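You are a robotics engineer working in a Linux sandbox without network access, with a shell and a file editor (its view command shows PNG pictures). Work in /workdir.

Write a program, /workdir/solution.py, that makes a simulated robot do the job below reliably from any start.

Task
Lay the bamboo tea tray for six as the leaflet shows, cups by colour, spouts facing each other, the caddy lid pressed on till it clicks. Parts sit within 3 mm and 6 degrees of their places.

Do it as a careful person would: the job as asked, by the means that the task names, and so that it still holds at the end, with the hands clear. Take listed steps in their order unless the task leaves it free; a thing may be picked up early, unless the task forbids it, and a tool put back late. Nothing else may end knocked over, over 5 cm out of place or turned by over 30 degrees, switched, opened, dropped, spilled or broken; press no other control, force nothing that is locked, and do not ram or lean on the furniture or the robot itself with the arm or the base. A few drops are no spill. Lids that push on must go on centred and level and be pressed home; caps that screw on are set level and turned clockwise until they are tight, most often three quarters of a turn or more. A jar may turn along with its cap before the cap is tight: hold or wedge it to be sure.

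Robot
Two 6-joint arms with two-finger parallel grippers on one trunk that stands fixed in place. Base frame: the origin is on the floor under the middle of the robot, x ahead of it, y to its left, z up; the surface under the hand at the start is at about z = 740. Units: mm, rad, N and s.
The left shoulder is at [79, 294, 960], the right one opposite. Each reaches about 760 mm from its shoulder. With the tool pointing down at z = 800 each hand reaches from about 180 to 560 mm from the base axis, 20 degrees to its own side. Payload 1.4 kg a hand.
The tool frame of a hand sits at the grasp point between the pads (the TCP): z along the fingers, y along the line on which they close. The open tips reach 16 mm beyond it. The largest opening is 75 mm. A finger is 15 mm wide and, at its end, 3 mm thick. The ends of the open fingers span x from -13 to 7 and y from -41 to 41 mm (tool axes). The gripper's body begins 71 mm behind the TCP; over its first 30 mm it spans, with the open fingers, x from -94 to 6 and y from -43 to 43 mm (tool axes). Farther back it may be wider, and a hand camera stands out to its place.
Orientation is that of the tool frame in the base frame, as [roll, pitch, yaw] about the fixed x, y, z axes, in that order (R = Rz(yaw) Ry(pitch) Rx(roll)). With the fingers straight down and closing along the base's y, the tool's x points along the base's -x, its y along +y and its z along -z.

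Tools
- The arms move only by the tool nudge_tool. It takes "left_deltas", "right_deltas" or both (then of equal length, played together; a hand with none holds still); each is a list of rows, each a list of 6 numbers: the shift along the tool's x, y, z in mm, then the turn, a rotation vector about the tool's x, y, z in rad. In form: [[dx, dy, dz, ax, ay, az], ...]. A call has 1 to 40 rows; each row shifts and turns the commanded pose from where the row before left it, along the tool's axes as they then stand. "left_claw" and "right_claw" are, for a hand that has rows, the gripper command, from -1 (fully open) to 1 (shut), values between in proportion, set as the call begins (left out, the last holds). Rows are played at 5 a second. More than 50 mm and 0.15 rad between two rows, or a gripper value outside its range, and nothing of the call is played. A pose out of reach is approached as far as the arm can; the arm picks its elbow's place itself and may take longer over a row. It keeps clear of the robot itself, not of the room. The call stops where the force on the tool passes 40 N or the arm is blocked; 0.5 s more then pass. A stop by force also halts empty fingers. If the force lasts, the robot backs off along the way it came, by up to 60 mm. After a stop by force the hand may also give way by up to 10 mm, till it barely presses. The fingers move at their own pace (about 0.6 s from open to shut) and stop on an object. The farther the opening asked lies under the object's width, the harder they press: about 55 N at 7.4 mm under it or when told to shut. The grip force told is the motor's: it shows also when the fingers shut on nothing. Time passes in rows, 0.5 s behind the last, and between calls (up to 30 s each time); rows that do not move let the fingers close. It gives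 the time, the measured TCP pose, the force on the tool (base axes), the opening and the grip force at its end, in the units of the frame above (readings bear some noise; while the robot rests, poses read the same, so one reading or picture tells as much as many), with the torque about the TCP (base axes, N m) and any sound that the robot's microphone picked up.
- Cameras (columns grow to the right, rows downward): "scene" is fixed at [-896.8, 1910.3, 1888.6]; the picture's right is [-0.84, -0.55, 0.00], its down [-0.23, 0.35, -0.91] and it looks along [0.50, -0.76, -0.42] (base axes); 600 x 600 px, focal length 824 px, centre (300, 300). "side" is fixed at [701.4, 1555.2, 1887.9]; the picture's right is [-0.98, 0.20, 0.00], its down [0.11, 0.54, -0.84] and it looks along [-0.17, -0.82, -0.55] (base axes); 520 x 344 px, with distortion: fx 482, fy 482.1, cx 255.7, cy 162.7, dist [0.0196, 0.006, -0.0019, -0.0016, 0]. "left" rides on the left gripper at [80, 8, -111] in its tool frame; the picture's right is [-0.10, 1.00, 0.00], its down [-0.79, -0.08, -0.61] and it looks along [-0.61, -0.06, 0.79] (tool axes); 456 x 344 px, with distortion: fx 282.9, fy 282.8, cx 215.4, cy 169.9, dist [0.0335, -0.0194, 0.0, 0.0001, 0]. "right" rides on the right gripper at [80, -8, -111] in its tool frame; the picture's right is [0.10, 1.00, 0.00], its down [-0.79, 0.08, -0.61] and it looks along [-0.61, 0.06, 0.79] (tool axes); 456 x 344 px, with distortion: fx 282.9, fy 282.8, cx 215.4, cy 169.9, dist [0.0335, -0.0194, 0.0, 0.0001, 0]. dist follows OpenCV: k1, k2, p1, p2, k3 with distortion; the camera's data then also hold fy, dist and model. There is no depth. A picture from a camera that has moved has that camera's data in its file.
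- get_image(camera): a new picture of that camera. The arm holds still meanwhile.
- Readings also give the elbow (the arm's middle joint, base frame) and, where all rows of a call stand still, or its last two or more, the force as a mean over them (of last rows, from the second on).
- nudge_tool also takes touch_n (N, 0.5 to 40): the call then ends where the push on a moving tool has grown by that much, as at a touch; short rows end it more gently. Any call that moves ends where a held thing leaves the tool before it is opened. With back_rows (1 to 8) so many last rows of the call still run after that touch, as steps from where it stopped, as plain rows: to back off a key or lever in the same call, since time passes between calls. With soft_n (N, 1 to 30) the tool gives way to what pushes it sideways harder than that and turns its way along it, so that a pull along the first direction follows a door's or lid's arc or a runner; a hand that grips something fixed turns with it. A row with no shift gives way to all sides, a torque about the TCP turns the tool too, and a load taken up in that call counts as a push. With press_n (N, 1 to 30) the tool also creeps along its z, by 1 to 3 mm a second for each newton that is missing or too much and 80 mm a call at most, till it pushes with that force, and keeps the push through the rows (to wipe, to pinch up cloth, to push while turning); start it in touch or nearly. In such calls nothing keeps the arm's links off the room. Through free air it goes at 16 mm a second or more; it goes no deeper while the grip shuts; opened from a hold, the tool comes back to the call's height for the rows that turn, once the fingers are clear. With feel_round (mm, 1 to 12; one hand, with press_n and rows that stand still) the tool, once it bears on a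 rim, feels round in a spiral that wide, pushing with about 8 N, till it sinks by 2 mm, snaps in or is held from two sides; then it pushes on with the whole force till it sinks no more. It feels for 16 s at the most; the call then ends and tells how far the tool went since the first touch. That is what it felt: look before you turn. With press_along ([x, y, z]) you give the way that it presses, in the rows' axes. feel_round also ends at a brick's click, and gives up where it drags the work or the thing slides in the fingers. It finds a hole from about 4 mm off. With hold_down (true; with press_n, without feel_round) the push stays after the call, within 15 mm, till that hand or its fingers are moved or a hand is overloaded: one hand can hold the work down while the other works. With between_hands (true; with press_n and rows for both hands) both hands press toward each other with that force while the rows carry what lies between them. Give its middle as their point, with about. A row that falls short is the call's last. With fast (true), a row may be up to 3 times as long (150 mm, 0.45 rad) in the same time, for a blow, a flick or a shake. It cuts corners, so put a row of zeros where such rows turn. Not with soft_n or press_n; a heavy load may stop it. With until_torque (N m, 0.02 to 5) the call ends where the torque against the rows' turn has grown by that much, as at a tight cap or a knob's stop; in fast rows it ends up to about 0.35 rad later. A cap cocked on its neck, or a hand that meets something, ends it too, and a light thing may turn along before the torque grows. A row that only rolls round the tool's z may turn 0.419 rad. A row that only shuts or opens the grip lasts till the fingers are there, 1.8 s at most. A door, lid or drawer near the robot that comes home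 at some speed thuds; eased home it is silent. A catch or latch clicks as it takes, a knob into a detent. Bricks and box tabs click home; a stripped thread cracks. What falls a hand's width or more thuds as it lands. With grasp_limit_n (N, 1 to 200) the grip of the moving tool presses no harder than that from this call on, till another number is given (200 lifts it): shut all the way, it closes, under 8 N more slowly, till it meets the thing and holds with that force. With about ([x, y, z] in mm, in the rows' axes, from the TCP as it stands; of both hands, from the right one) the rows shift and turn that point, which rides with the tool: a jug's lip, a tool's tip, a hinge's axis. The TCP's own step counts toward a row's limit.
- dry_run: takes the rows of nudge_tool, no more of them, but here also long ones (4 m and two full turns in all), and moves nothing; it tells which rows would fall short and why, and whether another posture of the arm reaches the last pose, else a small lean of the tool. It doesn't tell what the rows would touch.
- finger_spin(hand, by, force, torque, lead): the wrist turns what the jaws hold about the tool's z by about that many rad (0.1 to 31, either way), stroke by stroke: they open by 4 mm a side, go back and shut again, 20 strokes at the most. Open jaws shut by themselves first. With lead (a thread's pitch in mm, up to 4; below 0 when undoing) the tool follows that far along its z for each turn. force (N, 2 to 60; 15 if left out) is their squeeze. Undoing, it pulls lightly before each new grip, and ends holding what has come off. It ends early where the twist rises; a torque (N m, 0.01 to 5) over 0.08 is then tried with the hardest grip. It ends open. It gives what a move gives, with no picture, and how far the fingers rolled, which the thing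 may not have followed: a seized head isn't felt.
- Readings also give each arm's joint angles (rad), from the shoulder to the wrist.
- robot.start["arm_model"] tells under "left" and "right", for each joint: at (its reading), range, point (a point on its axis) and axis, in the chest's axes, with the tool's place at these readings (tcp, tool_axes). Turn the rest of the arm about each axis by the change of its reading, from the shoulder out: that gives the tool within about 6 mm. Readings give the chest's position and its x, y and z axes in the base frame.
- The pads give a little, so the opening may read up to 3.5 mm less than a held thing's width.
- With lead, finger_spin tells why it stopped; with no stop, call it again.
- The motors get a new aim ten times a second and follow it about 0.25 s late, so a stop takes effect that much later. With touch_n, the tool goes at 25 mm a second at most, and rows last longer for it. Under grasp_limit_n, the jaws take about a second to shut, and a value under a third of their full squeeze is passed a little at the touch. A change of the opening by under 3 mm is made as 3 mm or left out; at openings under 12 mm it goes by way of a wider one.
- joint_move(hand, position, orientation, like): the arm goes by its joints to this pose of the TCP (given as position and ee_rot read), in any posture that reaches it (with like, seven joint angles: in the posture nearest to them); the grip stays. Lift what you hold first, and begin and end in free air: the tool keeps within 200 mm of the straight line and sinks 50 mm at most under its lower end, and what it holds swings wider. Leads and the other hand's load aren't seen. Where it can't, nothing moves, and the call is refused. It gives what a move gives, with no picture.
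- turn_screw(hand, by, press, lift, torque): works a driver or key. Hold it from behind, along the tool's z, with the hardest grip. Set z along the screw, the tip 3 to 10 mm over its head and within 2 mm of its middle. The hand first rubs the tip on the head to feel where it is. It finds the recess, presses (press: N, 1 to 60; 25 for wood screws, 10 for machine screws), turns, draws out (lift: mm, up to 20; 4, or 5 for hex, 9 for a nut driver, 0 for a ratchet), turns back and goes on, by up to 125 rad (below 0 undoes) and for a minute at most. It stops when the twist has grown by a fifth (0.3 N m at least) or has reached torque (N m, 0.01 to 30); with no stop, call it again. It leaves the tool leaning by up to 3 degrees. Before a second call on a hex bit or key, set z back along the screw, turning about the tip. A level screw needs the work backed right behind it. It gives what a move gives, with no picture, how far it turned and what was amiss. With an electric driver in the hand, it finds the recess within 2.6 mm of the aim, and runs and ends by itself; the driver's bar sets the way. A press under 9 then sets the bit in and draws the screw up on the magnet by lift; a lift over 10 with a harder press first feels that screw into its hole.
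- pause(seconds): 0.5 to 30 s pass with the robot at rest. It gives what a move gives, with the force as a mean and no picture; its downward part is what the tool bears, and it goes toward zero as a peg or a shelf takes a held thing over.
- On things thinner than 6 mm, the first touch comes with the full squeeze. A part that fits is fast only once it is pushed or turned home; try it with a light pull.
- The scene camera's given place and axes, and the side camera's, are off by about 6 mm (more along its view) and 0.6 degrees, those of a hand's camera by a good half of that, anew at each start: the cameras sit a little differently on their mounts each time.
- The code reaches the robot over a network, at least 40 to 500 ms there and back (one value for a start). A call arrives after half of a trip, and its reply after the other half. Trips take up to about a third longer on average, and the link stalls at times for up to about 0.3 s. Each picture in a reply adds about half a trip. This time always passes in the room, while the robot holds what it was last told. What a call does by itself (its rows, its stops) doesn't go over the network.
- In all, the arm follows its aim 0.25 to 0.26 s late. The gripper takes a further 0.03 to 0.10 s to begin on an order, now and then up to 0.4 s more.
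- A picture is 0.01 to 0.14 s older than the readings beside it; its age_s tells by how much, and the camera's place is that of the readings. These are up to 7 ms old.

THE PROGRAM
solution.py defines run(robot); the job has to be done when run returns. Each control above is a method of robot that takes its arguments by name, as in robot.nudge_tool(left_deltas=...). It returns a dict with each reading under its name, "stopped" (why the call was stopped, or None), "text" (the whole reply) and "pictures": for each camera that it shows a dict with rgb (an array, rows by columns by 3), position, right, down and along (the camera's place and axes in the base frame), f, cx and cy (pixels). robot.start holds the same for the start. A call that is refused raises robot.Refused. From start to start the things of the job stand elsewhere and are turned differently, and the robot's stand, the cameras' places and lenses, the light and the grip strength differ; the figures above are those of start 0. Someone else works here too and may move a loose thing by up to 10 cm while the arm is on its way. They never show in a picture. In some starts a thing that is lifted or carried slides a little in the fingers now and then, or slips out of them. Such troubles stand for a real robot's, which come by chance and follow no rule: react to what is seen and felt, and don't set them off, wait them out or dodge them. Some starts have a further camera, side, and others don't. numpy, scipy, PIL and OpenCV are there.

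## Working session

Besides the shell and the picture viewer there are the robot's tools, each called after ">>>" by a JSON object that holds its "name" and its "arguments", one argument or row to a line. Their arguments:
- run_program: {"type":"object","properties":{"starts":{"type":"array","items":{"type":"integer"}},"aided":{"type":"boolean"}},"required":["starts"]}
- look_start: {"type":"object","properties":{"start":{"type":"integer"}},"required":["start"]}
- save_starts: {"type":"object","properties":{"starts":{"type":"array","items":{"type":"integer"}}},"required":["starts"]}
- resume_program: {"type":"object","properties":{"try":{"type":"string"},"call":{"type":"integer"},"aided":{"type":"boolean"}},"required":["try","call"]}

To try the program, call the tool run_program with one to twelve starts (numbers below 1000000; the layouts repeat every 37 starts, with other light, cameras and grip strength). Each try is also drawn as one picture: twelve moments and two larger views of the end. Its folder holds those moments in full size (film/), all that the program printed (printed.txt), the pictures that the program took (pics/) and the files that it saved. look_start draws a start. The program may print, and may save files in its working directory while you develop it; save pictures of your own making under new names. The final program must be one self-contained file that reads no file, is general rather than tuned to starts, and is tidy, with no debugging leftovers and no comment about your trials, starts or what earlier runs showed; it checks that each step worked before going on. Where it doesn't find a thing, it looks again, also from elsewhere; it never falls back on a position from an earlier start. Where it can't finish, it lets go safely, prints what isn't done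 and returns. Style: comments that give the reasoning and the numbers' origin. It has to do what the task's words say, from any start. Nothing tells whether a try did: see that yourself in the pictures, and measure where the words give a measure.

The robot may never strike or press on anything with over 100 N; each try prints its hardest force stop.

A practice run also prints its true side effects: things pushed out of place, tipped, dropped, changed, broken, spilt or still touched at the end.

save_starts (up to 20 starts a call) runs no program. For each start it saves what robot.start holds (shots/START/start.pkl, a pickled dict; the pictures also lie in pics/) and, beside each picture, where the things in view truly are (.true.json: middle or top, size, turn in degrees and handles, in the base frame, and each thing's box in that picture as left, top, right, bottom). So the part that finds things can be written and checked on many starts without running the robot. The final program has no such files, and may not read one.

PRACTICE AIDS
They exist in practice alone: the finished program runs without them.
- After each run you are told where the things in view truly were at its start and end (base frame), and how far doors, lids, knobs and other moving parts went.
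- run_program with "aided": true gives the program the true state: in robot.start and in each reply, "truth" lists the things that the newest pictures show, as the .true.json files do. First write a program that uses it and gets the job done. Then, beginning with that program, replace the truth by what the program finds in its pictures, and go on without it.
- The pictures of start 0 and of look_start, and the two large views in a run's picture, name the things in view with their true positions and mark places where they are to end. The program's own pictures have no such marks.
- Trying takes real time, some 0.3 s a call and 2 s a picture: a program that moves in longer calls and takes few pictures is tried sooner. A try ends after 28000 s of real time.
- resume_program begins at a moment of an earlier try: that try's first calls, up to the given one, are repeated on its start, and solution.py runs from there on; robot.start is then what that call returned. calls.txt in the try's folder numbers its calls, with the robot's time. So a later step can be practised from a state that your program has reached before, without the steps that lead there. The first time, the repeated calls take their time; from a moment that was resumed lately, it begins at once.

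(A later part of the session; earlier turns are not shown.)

>>> {"name": "run_program", "arguments": {
  "starts": [0,1,2,3,4,5,6,7]
}}

```text
start 0: the program ran to its end; ended at 2032 s after 1117 calls; force stops 0; side effects: none; picture: runs/015_start0/film.png
truly, at the start (base frame, mm): bamboo tea tray middle [410.0, -7.0, 759.0], turned -93.0 degrees; cup stand middle [296.0, 208.0, 748.0], turned 172.0 degrees; green tea cup middle [410.0, -292.0, 758.0], turned 169.0 degrees; cup stand middle [292.0, -222.0, 748.0], turned -31.0 degrees; white tea cup middle [395.0, 297.0, 758.0], turned -95.0 degrees; cup stand middle [409.0, 195.0, 748.0], turned -91.0 degrees; blue tea cup middle [500.0, -293.0, 758.0], turned -90.0 degrees; cup stand middle [397.0, -211.0, 748.0], turned -91.0 degrees; blue tea cup middle [465.0, 278.0, 758.0], turned -85.0 degrees; cup stand middle [491.0, 198.0, 748.0], turned -86.0 degrees; green tea cup middle [328.0, -315.0, 758.0], turned 147.0 degrees; cup stand middle [490.0, -218.0, 748.0], turned -94.0 degrees; white tea cup middle [287.0, 294.0, 758.0], turned -109.0 degrees; clay teapot middle [425.0, 388.0, 771.0], turned 16.0 degrees; tea infuser middle [308.0, 416.0, 762.0], turned -95.0 degrees; teapot lid middle [581.0, 226.0, 755.0], turned -87.0 degrees
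truly, at the end (base frame, mm): bamboo tea tray middle [410.0, -7.0, 759.0], turned -93.0 degrees; cup stand middle [314.0, -2.0, 764.0], turned 147.0 degrees; green tea cup middle [400.0, 84.0, 786.0], turned -159.0 degrees; cup stand middle [396.0, -7.0, 764.0], turned 48.0 degrees; white tea cup middle [309.0, -96.0, 786.0], turned -135.0 degrees; cup stand middle [317.0, 89.0, 764.0], turned -11.0 degrees; blue tea cup middle [391.0, -99.0, 786.0], turned -48.0 degrees; cup stand middle [309.0, -95.0, 764.0], turned -108.0 degrees; blue tea cup middle [318.0, 90.0, 786.0], turned -118.0 degrees; cup stand middle [400.0, 85.0, 764.0], turned -84.0 degrees; green tea cup middle [315.0, -2.0, 786.0], turned -148.0 degrees; cup stand middle [390.0, -99.0, 764.0], turned -78.0 degrees; white tea cup middle [396.0, -7.0, 786.0], turned -120.0 degrees; clay teapot middle [496.0, 75.0, 787.0], turned -94.0 degrees; tea infuser middle [495.0, 71.0, 798.0], turned 154.0 degrees; teapot lid middle [496.0, 71.0, 829.0], turned -114.0 degrees
222 The teapot lid does not sit; trying again.
260 Trying again, as the pitcher is not where it was.
470 Trying again, as the stand has swung in the fingers.
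531 The stand does not sit; trying again.
623 Trying again, as the stand does not go into its seat.
689 Trying again, as the stand is not where it was.
706 Trying again, as the stand is not where it was.
794 The stand does not sit; trying again.
885 Trying again, as the stand does not go into its seat.
1020 Trying again, as the stand does not go into its seat.
1046 Trying again, as the stand is not where it was.
1070 Trying again, as the stand has swung in the fingers.
1075 Trying again, as the stand is not where it was.
1100 Trying again, as the stand is not where it was.
1113 Trying again, as the stand is not where it was.
1183 Trying again, as the stand does not go into its seat.
1214 Trying again, as the stand is not where it was.
1241 Trying again, as there is no free way.
1313 Trying again, as the stand does not go into its seat.
1372 Trying again, as the stand is not where it was.
1397 Trying again, as the stand has been moved.
1476 Trying again, as the stand does not go into its seat.
1576 Trying again, as the stand does not go into its seat.
1613 Trying again, as the stand is not where it was.
1893 Trying again, as the stand does not go into its seat.
1995 Trying again, as the blue cup has swung in the fingers.
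2032 The tray is laid.

start 1: the program ran to its end; ended at 1478 s after 892 calls; force stops 1, the hardest at 40 N; side effects: none; picture: runs/015_start1/film.png
truly, at the start (base frame, mm): bamboo tea tray middle [375.0, -55.0, 759.0], turned -90.0 degrees; cup stand middle [257.0, 140.0, 748.0], turned -86.0 degrees; green tea cup middle [300.0, -342.0, 758.0], turned 6.0 degrees; cup stand middle [260.0, -262.0, 748.0], turned -102.0 degrees; white tea cup middle [338.0, 241.0, 758.0], turned -71.0 degrees; cup stand middle [356.0, 151.0, 748.0], turned -81.0 degrees; blue tea cup middle [428.0, -345.0, 758.0], turned -88.0 degrees; cup stand middle [401.0, -266.0, 748.0], turned -108.0 degrees; blue tea cup middle [419.0, 245.0, 758.0], turned -96.0 degrees; cup stand middle [486.0, 352.0, 748.0], turned 5.0 degrees; green tea cup middle [194.0, -343.0, 758.0], turned -81.0 degrees; cup stand middle [485.0, -455.0, 748.0], turned 123.0 degrees; white tea cup middle [242.0, 239.0, 758.0], turned -112.0 degrees; clay teapot middle [681.0, 243.0, 771.0], turned -163.0 degrees; tea infuser middle [266.0, 325.0, 762.0], turned 128.0 degrees; teapot lid middle [477.0, 149.0, 755.0], turned 47.0 degrees
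truly, at the end (base frame, mm): bamboo tea tray middle [375.0, -55.0, 759.0], turned -90.0 degrees; cup stand middle [278.0, -148.0, 764.0], turned -137.0 degrees; green tea cup middle [279.0, -55.0, 786.0], turned 104.0 degrees; cup stand middle [278.0, 37.0, 764.0], turned -75.0 degrees; white tea cup middle [278.0, -149.0, 786.0], turned -108.0 degrees; cup stand middle [360.0, -56.0, 764.0], turned -82.0 degrees; blue tea cup middle [360.0, -148.0, 786.0], turned -104.0 degrees; cup stand middle [278.0, -56.0, 764.0], turned -12.0 degrees; blue tea cup middle [278.0, 36.0, 786.0], turned -149.0 degrees; cup stand middle [361.0, 37.0, 764.0], turned 9.0 degrees; green tea cup middle [360.0, 37.0, 786.0], turned 23.0 degrees; cup stand middle [360.0, -147.0, 764.0], turned 112.0 degrees; white tea cup middle [361.0, -56.0, 786.0], turned -120.0 degrees; clay teapot middle [458.0, 32.0, 787.0], turned -91.0 degrees; tea infuser middle [457.0, 29.0, 798.0], turned 52.0 degrees; teapot lid middle [458.0, 28.0, 829.0], turned -37.0 degrees
125 Trying again, as the infuser is not where it was.
168 Trying again, as the teapot lid slipped out of the fingers.
192 The teapot lid does not sit; trying again.
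216 The teapot lid does not sit; trying again.
236 The teapot lid does not sit; trying again.
255 The teapot lid does not sit; trying again.
276 The teapot lid does not sit; trying again.
335 Trying again, as the green cup is not where it was.
494 The stand does not sit; trying again.
524 Trying again, as the stand is not where it was.
589 Trying again, as the stand does not go into its seat.
598 Trying again, as the stand can't be brought to its seat.
598 Trying again, as the stand can't be brought to its seat.
598 Trying again, as the stand can't be brought to its seat.
598 Trying again, as the stand can't be brought to its seat.
598 Trying again, as the stand can't be brought to its seat.
598 Trying again, as the stand can't be brought to its seat.
598 Trying again, as the stand can't be brought to its seat.
679 Trying again, as the stand is not where it was.
690 Trying again, as the stand is not where it was.
712 Trying again, as the stand is not where it was.
721 Trying again, as the stand can't be brought to its seat.
721 Trying again, as the stand can't be brought to its seat.
721 Trying again, as the stand can't be brought to its seat.
721 Trying again, as the stand can't be brought to its seat.
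721 Trying again, as the stand can't be brought to its seat.
721 Trying again, as the stand can't be brought to its seat.
721 Trying again, as the stand can't be brought to its seat.
852 Trying again, as the stand has swung in the fingers.
917 Trying again, as the stand does not go into its seat.
950 Trying again, as the stand slipped out of the fingers.
1148 Trying again, as the stand has swung in the fingers.
1198 The stand does not sit; trying again.
1282 Trying again, as the stand does not go into its seat.
1318 Trying again, as the stand has swung in the fingers.
1331 Trying again, as the tray is not where it was.
1352 The stand does not sit; trying again.
1369 Trying again, as the stand slipped out of the fingers.
1478 The tray is laid.

start 2: the program ran to its end; ended at 3973 s after 1855 calls; force stops 0; side effects: none; picture: runs/015_start2/film.png
truly, at the start (base frame, mm): bamboo tea tray middle [452.0, -16.0, 759.0], turned -89.0 degrees; cup stand middle [387.0, 189.0, 748.0], turned -106.0 degrees; green tea cup middle [408.0, -306.0, 758.0], turned -157.0 degrees; cup stand middle [389.0, -222.0, 748.0], turned -65.0 degrees; white tea cup middle [445.0, 297.0, 758.0], turned 36.0 degrees; cup stand middle [689.0, 294.0, 748.0], turned 114.0 degrees; blue tea cup middle [484.0, -326.0, 758.0], turned -90.0 degrees; cup stand middle [569.0, -388.0, 748.0], turned 152.0 degrees; blue tea cup middle [529.0, 415.0, 758.0], turned -50.0 degrees; cup stand middle [490.0, 203.0, 748.0], turned -80.0 degrees; green tea cup middle [286.0, -237.0, 758.0], turned -59.0 degrees; cup stand middle [497.0, -226.0, 748.0], turned -100.0 degrees; white tea cup middle [293.0, 303.0, 758.0], turned -117.0 degrees; clay teapot middle [392.0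, 383.0, 771.0], turned 0.0 degrees; tea infuser middle [290.0, 402.0, 762.0], turned -35.0 degrees; teapot lid middle [585.0, 200.0, 755.0], turned 10.0 degrees
truly, at the end (base frame, mm): bamboo tea tray middle [453.0, -16.0, 759.0], turned -89.0 degrees; cup stand middle [438.0, -17.0, 764.0], turned -135.0 degrees; green tea cup middle [438.0, 77.0, 786.0], turned -113.0 degrees; cup stand middle [354.0, 74.0, 764.0], turned -40.0 degrees; white tea cup middle [358.0, -111.0, 786.0], turned -3.0 degrees; cup stand middle [358.0, -110.0, 764.0], turned 68.0 degrees; blue tea cup middle [439.0, -109.0, 786.0], turned -66.0 degrees; cup stand middle [357.0, -18.0, 764.0], turned 121.0 degrees; blue tea cup middle [353.0, 73.0, 786.0], turned -161.0 degrees; cup stand middle [437.0, 77.0, 764.0], turned 163.0 degrees; green tea cup middle [357.0, -19.0, 786.0], turned -66.0 degrees; cup stand middle [440.0, -108.0, 764.0], turned -91.0 degrees; white tea cup middle [438.0, -18.0, 786.0], turned -128.0 degrees; clay teapot middle [534.0, 72.0, 787.0], turned -89.0 degrees; tea infuser middle [532.0, 68.0, 798.0], turned -156.0 degrees; teapot lid middle [533.0, 68.0, 829.0], turned 31.0 degrees
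t.
1900 Trying again, as the stand can't be brought to its seat.
2037 Trying again, as the stand is not where it was.
2040 Trying again, as the stand has swung in the fingers.
2092 The stand does not sit; trying again.
2108 Trying again, as the stand has swung in the fingers.
2184 Trying again, as the stand does not go into its seat.
2273 Trying again, as the stand is not where it was.
2301 Trying again, as the tray is not where it was.
2315 Trying again, as the stand is not where it was.
2368 Trying again, as the stand is not where it was.
2512 Trying again, as the stand does not go into its seat.
2544 Trying again, as the stand is not where it was.
2558 Trying again, as the stand is not where it was.
2571 Trying again, as the stand is not where it was.
2635 The stand does not sit; trying again.
2673 Trying again, as the stand is not where it was.
2749 Trying again, as the stand does not go into its seat.
2759 Trying again, as the stand has swung in the fingers.
2776 Trying again, as something is in the way of the stand.
2812 Trying again, as the stand has swung in the fingers.
2890 Trying again, as the stand does not go into its seat.
2902 Trying again, as the tray is not where it was.
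2946 Trying again, as the stand has swung in the fingers.
3105 Trying again, as the pitcher is not where it was.
3136 Trying again, as the pitcher can't be brought to its seat.
3136 Trying again, as the pitcher can't be brought to its seat.
3136 Trying again, as the pitcher can't be brought to its seat.
3136 Trying again, as the pitcher can't be brought to its seat.
3136 Trying again, as the pitcher can't be brought to its seat.
3136 Trying again, as the pitcher can't be brought to its seat.
3136 Trying again, as the pitcher can't be brought to its seat.
3136 Trying again, as the pitcher can't be brought to its seat.
3136 Trying again, as the pitcher can't be brought to its seat.
3220 Trying again, as no brush can be found.
3274 Trying again, as no brush can be found.
3327 Trying again, as no brush can be found.
3381 Trying again, as no brush can be found.
3436 Trying again, as no brush can be found.
3491 Trying again, as no brush can be found.
3545 Trying again, as no brush can be found.
3599 Trying again, as no brush can be found.
3652 Trying again, as no brush can be found.
3706 Trying again, as no brush can be found.
3712 Trying again, as the pitcher is not where it was.
3824 Trying again, as the stand has swung in the fingers.
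3973 Not done: pitcher, strainer, brush.

start 3: the program ran to its end; ended at 2036 s after 1213 calls; force stops 2, the hardest at 49 N; side effects: none; picture: runs/015_start3/film.png
truly, at the start (base frame, mm): bamboo tea tray middle [472.0, 8.0, 759.0], turned -88.0 degrees; cup stand middle [344.0, 219.0, 748.0], turned -95.0 degrees; green tea cup middle [426.0, -327.0, 758.0], turned -84.0 degrees; cup stand middle [326.0, -189.0, 748.0], turned 91.0 degrees; white tea cup middle [436.0, 299.0, 758.0], turned 41.0 degrees; cup stand middle [651.0, 238.0, 748.0], turned 100.0 degrees; blue tea cup middle [504.0, -310.0, 758.0], turned -63.0 degrees; cup stand middle [456.0, -199.0, 748.0], turned -105.0 degrees; blue tea cup middle [603.0, 412.0, 758.0], turned 166.0 degrees; cup stand middle [477.0, 219.0, 748.0], turned -92.0 degrees; green tea cup middle [345.0, -305.0, 758.0], turned -126.0 degrees; cup stand middle [648.0, -351.0, 748.0], turned 24.0 degrees; white tea cup middle [330.0, 307.0, 758.0], turned 32.0 degrees; clay teapot middle [466.0, 394.0, 771.0], turned 15.0 degrees; tea infuser middle [348.0, 391.0, 762.0], turned -83.0 degrees; teapot lid middle [666.0, 138.0, 755.0], turned -76.0 degrees
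truly, at the end (base frame, mm): bamboo tea tray middle [472.0, 8.0, 759.0], turned -88.0 degrees; cup stand middle [458.0, 7.0, 764.0], turned -94.0 degrees; green tea cup middle [456.0, 99.0, 786.0], turned -38.0 degrees; cup stand middle [376.0, 5.0, 764.0], turned 69.0 degrees; white tea cup middle [378.0, -88.0, 786.0], turned -2.0 degrees; cup stand middle [456.0, 99.0, 764.0], turned 84.0 degrees; blue tea cup middle [461.0, -86.0, 786.0], turned -47.0 degrees; cup stand middle [378.0, -87.0, 764.0], turned -88.0 degrees; blue tea cup middle [373.0, 96.0, 786.0], turned 106.0 degrees; cup stand middle [373.0, 97.0, 764.0], turned -153.0 degrees; green tea cup middle [376.0, 5.0, 786.0], turned -95.0 degrees; cup stand middle [460.0, -85.0, 764.0], turned 55.0 degrees; white tea cup middle [458.0, 6.0, 786.0], turned -4.0 degrees; clay teapot middle [551.0, 96.0, 787.0], turned -90.0 degrees; tea infuser middle [550.0, 94.0, 798.0], turned -158.0 degrees; teapot lid middle [550.0, 94.0, 829.0], turned -76.0 degrees
203 Trying again, as the teapot lid has swung in the fingers.
286 Trying again, as the strainer is not where it was.
306 Trying again, as a finger has met something.
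315 Trying again, as the right arm was stopped.
344 The strainer does not sit; trying again.
428 Trying again, as the caddy lid has swung in the fingers.
506 Trying again, as the left arm was stopped.
516 Trying again, as the brush is not where it was.
526 Trying again, as the brush is not where it was.
557 Trying again, as the brush is not where it was.
632 Trying again, as no brush can be found.
683 Trying again, as no brush can be found.
734 Trying again, as no brush can be found.
785 Trying again, as no brush can be found.
836 Trying again, as no brush can be found.
891 Trying again, as the stand has swung in the fingers.
996 The stand does not sit; trying again.
1081 Trying again, as the stand does not go into its seat.
1162 Trying again, as the stand is not where it was.
1346 Trying again, as the stand is not where it was.
1492 Trying again, as no brush can be found.
1541 Trying again, as no brush can be found.
1592 Trying again, as no brush can be found.
1641 Trying again, as no brush can be found.
1688 Trying again, as no brush can be found.
1738 Trying again, as no brush can be found.
1786 Trying again, as no brush can be found.
1833 Trying again, as no brush can be found.
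1881 Trying again, as no brush can be found.
1928 Trying again, as no brush can be found.
1946 Trying again, as the stand has swung in the fingers.
2036 Not done: brush.

start 4: the program ran to its end; ended at 2267 s after 1331 calls; force stops 2, the hardest at 50 N; side effects: none; picture: runs/015_start4/film.png
truly, at the start (base frame, mm): bamboo tea tray middle [460.0, 6.0, 759.0], turned -94.0 degrees; cup stand middle [284.0, 236.0, 748.0], turned -166.0 degrees; green tea cup middle [415.0, -394.0, 758.0], turned -7.0 degrees; cup stand middle [291.0, -240.0, 748.0], turned -168.0 degrees; white tea cup middle [378.0, 316.0, 758.0], turned -81.0 degrees; cup stand middle [428.0, 225.0, 748.0], turned -79.0 degrees; blue tea cup middle [455.0, -313.0, 758.0], turned -86.0 degrees; cup stand middle [392.0, -224.0, 748.0], turned -92.0 degrees; blue tea cup middle [499.0, 396.0, 758.0], turned 74.0 degrees; cup stand middle [697.0, 321.0, 748.0], turned 49.0 degrees; green tea cup middle [325.0, -321.0, 758.0], turned -93.0 degrees; cup stand middle [473.0, -231.0, 748.0], turned -97.0 degrees; white tea cup middle [287.0, 310.0, 758.0], turned -91.0 degrees; clay teapot middle [366.0, 409.0, 771.0], turned -10.0 degrees; tea infuser middle [455.0, 303.0, 762.0], turned -81.0 degrees; teapot lid middle [552.0, 240.0, 755.0], turned -89.0 degrees
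truly, at the end (base frame, mm): bamboo tea tray middle [460.0, 6.0, 759.0], turned -94.0 degrees; cup stand middle [452.0, 99.0, 764.0], turned -123.0 degrees; green tea cup middle [362.0, 13.0, 786.0], turned 60.0 degrees; cup stand middle [599.0, -303.0, 748.0], turned 107.0 degrees; white tea cup middle [356.0, -81.0, 786.0], turned -123.0 degrees; cup stand middle [369.0, 104.0, 764.0], turned -110.0 degrees; blue tea cup middle [440.0, -86.0, 786.0], turned -76.0 degrees; cup stand middle [362.0, 13.0, 764.0], turned -49.0 degrees; blue tea cup middle [368.0, 103.0, 786.0], turned 11.0 degrees; cup stand middle [440.0, -86.0, 764.0], turned -25.0 degrees; green tea cup middle [452.0, 100.0, 786.0], turned -4.0 degrees; cup stand middle [357.0, -80.0, 764.0], turned -103.0 degrees; white tea cup middle [287.0, 310.0, 758.0], turned -91.0 degrees; clay teapot middle [548.0, 87.0, 787.0], turned -96.0 degrees; tea infuser middle [547.0, 84.0, 798.0], turned -128.0 degrees; teapot lid middle [548.0, 83.0, 829.0], turned -140.0 degrees
rush can be found.
710 Trying again, as no brush can be found.
759 Trying again, as no brush can be found.
809 Trying again, as no brush can be found.
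854 Trying again, as the tray is not where it was.
859 Trying again, as the stand can't be brought to its seat.
859 Trying again, as the stand can't be brought to its seat.
859 Trying again, as the stand can't be brought to its seat.
859 Trying again, as the stand can't be brought to its seat.
859 Trying again, as the stand can't be brought to its seat.
859 Trying again, as the stand can't be brought to its seat.
859 Trying again, as the stand can't be brought to its seat.
859 Trying again, as the stand can't be brought to its seat.
859 Trying again, as the stand can't be brought to its seat.
997 Trying again, as the stand does not go into its seat.
1016 Trying again, as something is in the way of the stand.
1023 Trying again, as the stand has swung in the fingers.
1023 Trying again, as the stand can't be brought to its seat.
1023 Trying again, as the stand can't be brought to its seat.
1023 Trying again, as the stand can't be brought to its seat.
1023 Trying again, as the stand can't be brought to its seat.
1023 Trying again, as the stand can't be brought to its seat.
1023 Trying again, as the stand can't be brought to its seat.
1023 Trying again, as the stand can't be brought to its seat.
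1127 Trying again, as the stand is not where it was.
1226 Trying again, as the stand has swung in the fingers.
1246 The stand does not sit; trying again.
1259 Trying again, as the stand has swung in the fingers.
1459 Trying again, as no brush can be found.
1508 Trying again, as no brush can be found.
1555 Trying again, as no brush can be found.
1601 Trying again, as no brush can be found.
1648 Trying again, as no brush can be found.
1695 Trying again, as no brush can be found.
1740 Trying again, as no brush can be found.
1786 Trying again, as no brush can be found.
1831 Trying again, as no brush can be found.
1877 Trying again, as no brush can be found.
1914 Trying again, as the green cup is not where it was.
1920 Trying again, as the green cup is not where it was.
2000 Trying again, as the stand does not go into its seat.
2085 Trying again, as the right arm was stopped.
2091 Trying again, as the strainer is not where it was.
2126 Trying again, as the right arm was stopped.
2162 Trying again, as the green cup is not where it was.
2195 Trying again, as the stand is not where it was.
2266 Not done: brush, stand, white cup.

start 5: the program ran to its end; ended at 1774 s after 1077 calls; force stops 0; side effects: none; picture: runs/015_start5/film.png
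truly, at the start (base frame, mm): bamboo tea tray middle [375.0, -105.0, 759.0], turned -90.0 degrees; cup stand middle [275.0, 101.0, 748.0], turned -80.0 degrees; green tea cup middle [360.0, -388.0, 758.0], turned 177.0 degrees; cup stand middle [249.0, -328.0, 748.0], turned -4.0 degrees; white tea cup middle [327.0, 174.0, 758.0], turned -91.0 degrees; cup stand middle [369.0, 99.0, 748.0], turned -94.0 degrees; blue tea cup middle [510.0, -498.0, 758.0], turned 90.0 degrees; cup stand middle [345.0, -313.0, 748.0], turned -90.0 degrees; blue tea cup middle [433.0, 190.0, 758.0], turned -83.0 degrees; cup stand middle [580.0, 260.0, 748.0], turned 3.0 degrees; green tea cup middle [241.0, -419.0, 758.0], turned -58.0 degrees; cup stand middle [433.0, -310.0, 748.0], turned -101.0 degrees; white tea cup middle [229.0, 190.0, 758.0], turned -85.0 degrees; clay teapot middle [357.0, 280.0, 771.0], turned 3.0 degrees; tea infuser middle [234.0, 324.0, 762.0], turned -94.0 degrees; teapot lid middle [500.0, 95.0, 755.0], turned -82.0 degrees
truly, at the end (base frame, mm): bamboo tea tray middle [375.0, -105.0, 759.0], turned -90.0 degrees; cup stand middle [279.0, -13.0, 764.0], turned -99.0 degrees; green tea cup middle [361.0, -15.0, 786.0], turned -116.0 degrees; cup stand middle [279.0, -197.0, 764.0], turned -24.0 degrees; white tea cup middle [361.0, -107.0, 786.0], turned -113.0 degrees; cup stand middle [360.0, -14.0, 764.0], turned -109.0 degrees; blue tea cup middle [361.0, -198.0, 786.0], turned 112.0 degrees; cup stand middle [361.0, -106.0, 764.0], turned 9.0 degrees; blue tea cup middle [278.0, -13.0, 786.0], turned -115.0 degrees; cup stand middle [360.0, -197.0, 764.0], turned -118.0 degrees; green tea cup middle [279.0, -107.0, 786.0], turned 3.0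 degrees; cup stand middle [278.0, -106.0, 764.0], turned -43.0 degrees; white tea cup middle [280.0, -197.0, 786.0], turned -158.0 degrees; clay teapot middle [458.0, -18.0, 787.0], turned -89.0 degrees; tea infuser middle [458.0, -22.0, 798.0], turned 125.0 degrees; teapot lid middle [459.0, -22.0, 829.0], turned -95.0 degrees
375 Trying again, as the left arm was stopped.
386 Trying again, as the brush is not where it was.
398 Trying again, as the brush is not where it was.
425 Trying again, as the brush is not where it was.
498 Trying again, as no brush can be found.
548 Trying again, as no brush can be found.
597 Trying again, as no brush can be found.
646 Trying again, as no brush can be found.
696 Trying again, as no brush can be found.
822 Trying again, as the stand does not go into its seat.
835 Trying again, as the stand is not where it was.
920 Trying again, as the stand is not where it was.
1331 Trying again, as no brush can be found.
1379 Trying again, as no brush can be found.
1428 Trying again, as no brush can be found.
1477 Trying again, as no brush can be found.
1526 Trying again, as no brush can be found.
1574 Trying again, as no brush can be found.
1620 Trying again, as no brush can be found.
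1667 Trying again, as no brush can be found.
1715 Trying again, as no brush can be found.
1760 Trying again, as no brush can be found.
1774 Not done: brush.

start 6: the program ran to its end; ended at 918 s after 481 calls; force stops 0; side effects: none; picture: runs/015_start6/film.png
truly, at the start (base frame, mm): bamboo tea tray middle [459.0, -114.0, 759.0], turned -91.0 degrees; cup stand middle [263.0, 13.0, 748.0], turned -177.0 degrees; green tea cup middle [434.0, -413.0, 758.0], turned -18.0 degrees; cup stand middle [337.0, -325.0, 748.0], turned 37.0 degrees; white tea cup middle [377.0, 192.0, 758.0], turned -21.0 degrees; cup stand middle [359.0, 97.0, 748.0], turned -82.0 degrees; blue tea cup middle [517.0, -402.0, 758.0], turned 103.0 degrees; cup stand middle [556.0, -478.0, 748.0], turned 2.0 degrees; blue tea cup middle [510.0, 208.0, 758.0], turned -89.0 degrees; cup stand middle [477.0, 133.0, 748.0], turned -100.0 degrees; green tea cup middle [321.0, -405.0, 758.0], turned -90.0 degrees; cup stand middle [482.0, -322.0, 748.0], turned -95.0 degrees; white tea cup middle [287.0, 192.0, 758.0], turned 173.0 degrees; clay teapot middle [384.0, 283.0, 771.0], turned 11.0 degrees; tea infuser middle [608.0, 276.0, 762.0], turned 81.0 degrees; teapot lid middle [569.0, 86.0, 755.0], turned 90.0 degrees
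truly, at the end (base frame, mm): bamboo tea tray middle [459.0, -114.0, 759.0], turned -91.0 degrees; cup stand middle [447.0, -23.0, 764.0], turned -142.0 degrees; green tea cup middle [447.0, -24.0, 786.0], turned 13.0 degrees; cup stand middle [363.0, -112.0, 764.0], turned 44.0 degrees; white tea cup middle [444.0, -116.0, 786.0], turned -58.0 degrees; cup stand middle [444.0, -115.0, 764.0], turned -141.0 degrees; blue tea cup middle [443.0, -208.0, 786.0], turned 93.0 degrees; cup stand middle [443.0, -207.0, 764.0], turned 24.0 degrees; blue tea cup middle [363.0, -22.0, 786.0], turned -121.0 degrees; cup stand middle [363.0, -21.0, 764.0], turned -73.0 degrees; green tea cup middle [363.0, -113.0, 786.0], turned -37.0 degrees; cup stand middle [361.0, -205.0, 764.0], turned -81.0 degrees; white tea cup middle [361.0, -205.0, 786.0], turned 127.0 degrees; clay teapot middle [542.0, -30.0, 787.0], turned -91.0 degrees; tea infuser middle [543.0, -33.0, 798.0], turned 30.0 degrees; teapot lid middle [543.0, -33.0, 829.0], turned 81.0 degrees
389 Trying again, as a finger has met something.
515 Trying again, as the stand is not where it was.
918 The tray is laid.

start 7: the program ran to its end; ended at 963 s after 540 calls; force stops 0; side effects: none; picture: runs/015_start7/film.png
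truly, at the start (base frame, mm): bamboo tea tray middle [425.0, -5.0, 759.0], turned -90.0 degrees; cup stand middle [305.0, 210.0, 748.0], turned 10.0 degrees; green tea cup middle [443.0, -279.0, 758.0], turned -80.0 degrees; cup stand middle [367.0, -216.0, 748.0], turned -88.0 degrees; white tea cup middle [411.0, 286.0, 758.0], turned -91.0 degrees; cup stand middle [387.0, 191.0, 748.0], turned -87.0 degrees; blue tea cup middle [590.0, -271.0, 758.0], turned -3.0 degrees; cup stand middle [471.0, -202.0, 748.0], turned -81.0 degrees; blue tea cup middle [483.0, 295.0, 758.0], turned -90.0 degrees; cup stand middle [692.0, 273.0, 748.0], turned -9.0 degrees; green tea cup middle [339.0, -294.0, 758.0], turned -75.0 degrees; cup stand middle [550.0, -399.0, 748.0], turned 108.0 degrees; white tea cup middle [301.0, 293.0, 758.0], turned -76.0 degrees; clay teapot middle [523.0, 374.0, 771.0], turned -1.0 degrees; tea infuser middle [291.0, 408.0, 762.0], turned -23.0 degrees; teapot lid middle [528.0, 207.0, 755.0], turned -93.0 degrees
truly, at the end (base frame, mm): bamboo tea tray middle [425.0, -5.0, 759.0], turned -90.0 degrees; cup stand middle [327.0, 86.0, 764.0], turned 11.0 degrees; green tea cup middle [412.0, 87.0, 786.0], turned -49.0 degrees; cup stand middle [328.0, -6.0, 764.0], turned -67.0 degrees; white tea cup middle [329.0, -98.0, 786.0], turned -136.0 degrees; cup stand middle [411.0, 87.0, 764.0], turned -31.0 degrees; blue tea cup middle [412.0, -98.0, 786.0], turned -4.0 degrees; cup stand middle [329.0, -98.0, 764.0], turned -15.0 degrees; blue tea cup middle [327.0, 85.0, 786.0], turned -127.0 degrees; cup stand middle [411.0, -98.0, 764.0], turned -16.0 degrees; green tea cup middle [329.0, -6.0, 786.0], turned -37.0 degrees; cup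 stand middle [410.0, -6.0, 764.0], turned 159.0 degrees; white tea cup middle [411.0, -7.0, 786.0], turned -112.0 degrees; clay teapot middle [506.0, 81.0, 787.0], turned -90.0 degrees; tea infuser middle [507.0, 78.0, 798.0], turned -90.0 degrees; teapot lid middle [507.0, 77.0, 829.0], turned -108.0 degrees
272 Trying again, as a finger has met something.
316 Trying again, as the caddy lid has swung in the fingers.
488 Trying again, as the stand is not where it was.
492 Trying again, as the stand has swung in the fingers.
505 Trying again, as the stand is not where it was.
509 Trying again, as the stand has swung in the fingers.
582 Trying again, as the stand does not go into its seat.
656 Trying again, as the stand has swung in the fingers.
677 Trying again, as the tray is not where it was.
788 Trying again, as the white cup slipped out of the fingers.
839 Trying again, as the blue cup has swung in the fingers.
963 The tray is laid.
```

```bash
cd /workdir && ls && wc -l src/*.py devdrv.py && ls runs | tail -20
```

```text
__pycache__
base.py
build.sh
bundle.py
c0.pkl
cal.pkl
d1.pkl
d2.pkl
d3.pkl
d4.pkl
d5.pkl
d6.pkl
d7.pkl
devdrv.py
dv.py
e1.py
e2.py
e3.py
e4.py
e5.py
e6.py
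e7.py
e8.py
e9.py
found.pkl
found0.pkl
found1.pkl
kin.py
lf.py
lib.py
mksnap.py
mont.py
o0.txt
o1.txt
old_35.py
ortho.py
pics
rep.py
runs
shapes.pkl
shapes0.py
shots
snap.py
solution.py
src
src_ctx3
src_ctx4
start0
t1.py
t2.py
t3.py
t4.py
t5.py
tr.py
u1.py
u10.py
u11.py
u12.py
u13.py
u14.py
u2.py
u3.py
u4.py
u5.py
u6.py
u7.py
u8.py
u9.py
v
w1.py
w10.py
w11.py
w12.py
w13.py
w14.py
w15.py
w16.py
w17.py
w2.py
w3.py
w4.py
w5.py
w6.py
w7.py
w8.py
w9.py
x0.pkl
x1.py
x2.py
x3.py
x4.py
x5.py
x6.py
x7.py
x8.py
x9.py
y1.py
y2.py
y3.py
y4.py
   108 src/10_geometry.py
   251 src/20_arm.py
   202 src/30_shapes.py
    65 src/35_parts.py
   240 src/40_seeing.py
   114 src/50_calibrating.py
   148 src/55_finding.py
   120 src/60_room.py
   144 src/65_planning.py
   255 src/70_watching.py
   230 src/80_handling.py
   164 src/90_job.py
    98 devdrv.py
  2139 total
008_start6
009_start0
009_start2
010_start0
010_start5
011_start1
012_start0
012_start1
013_start0
013_start5
013_start6
014_start0
015_start0
015_start1
015_start2
015_start3
015_start4
015_start5
015_start6
015_start7
```

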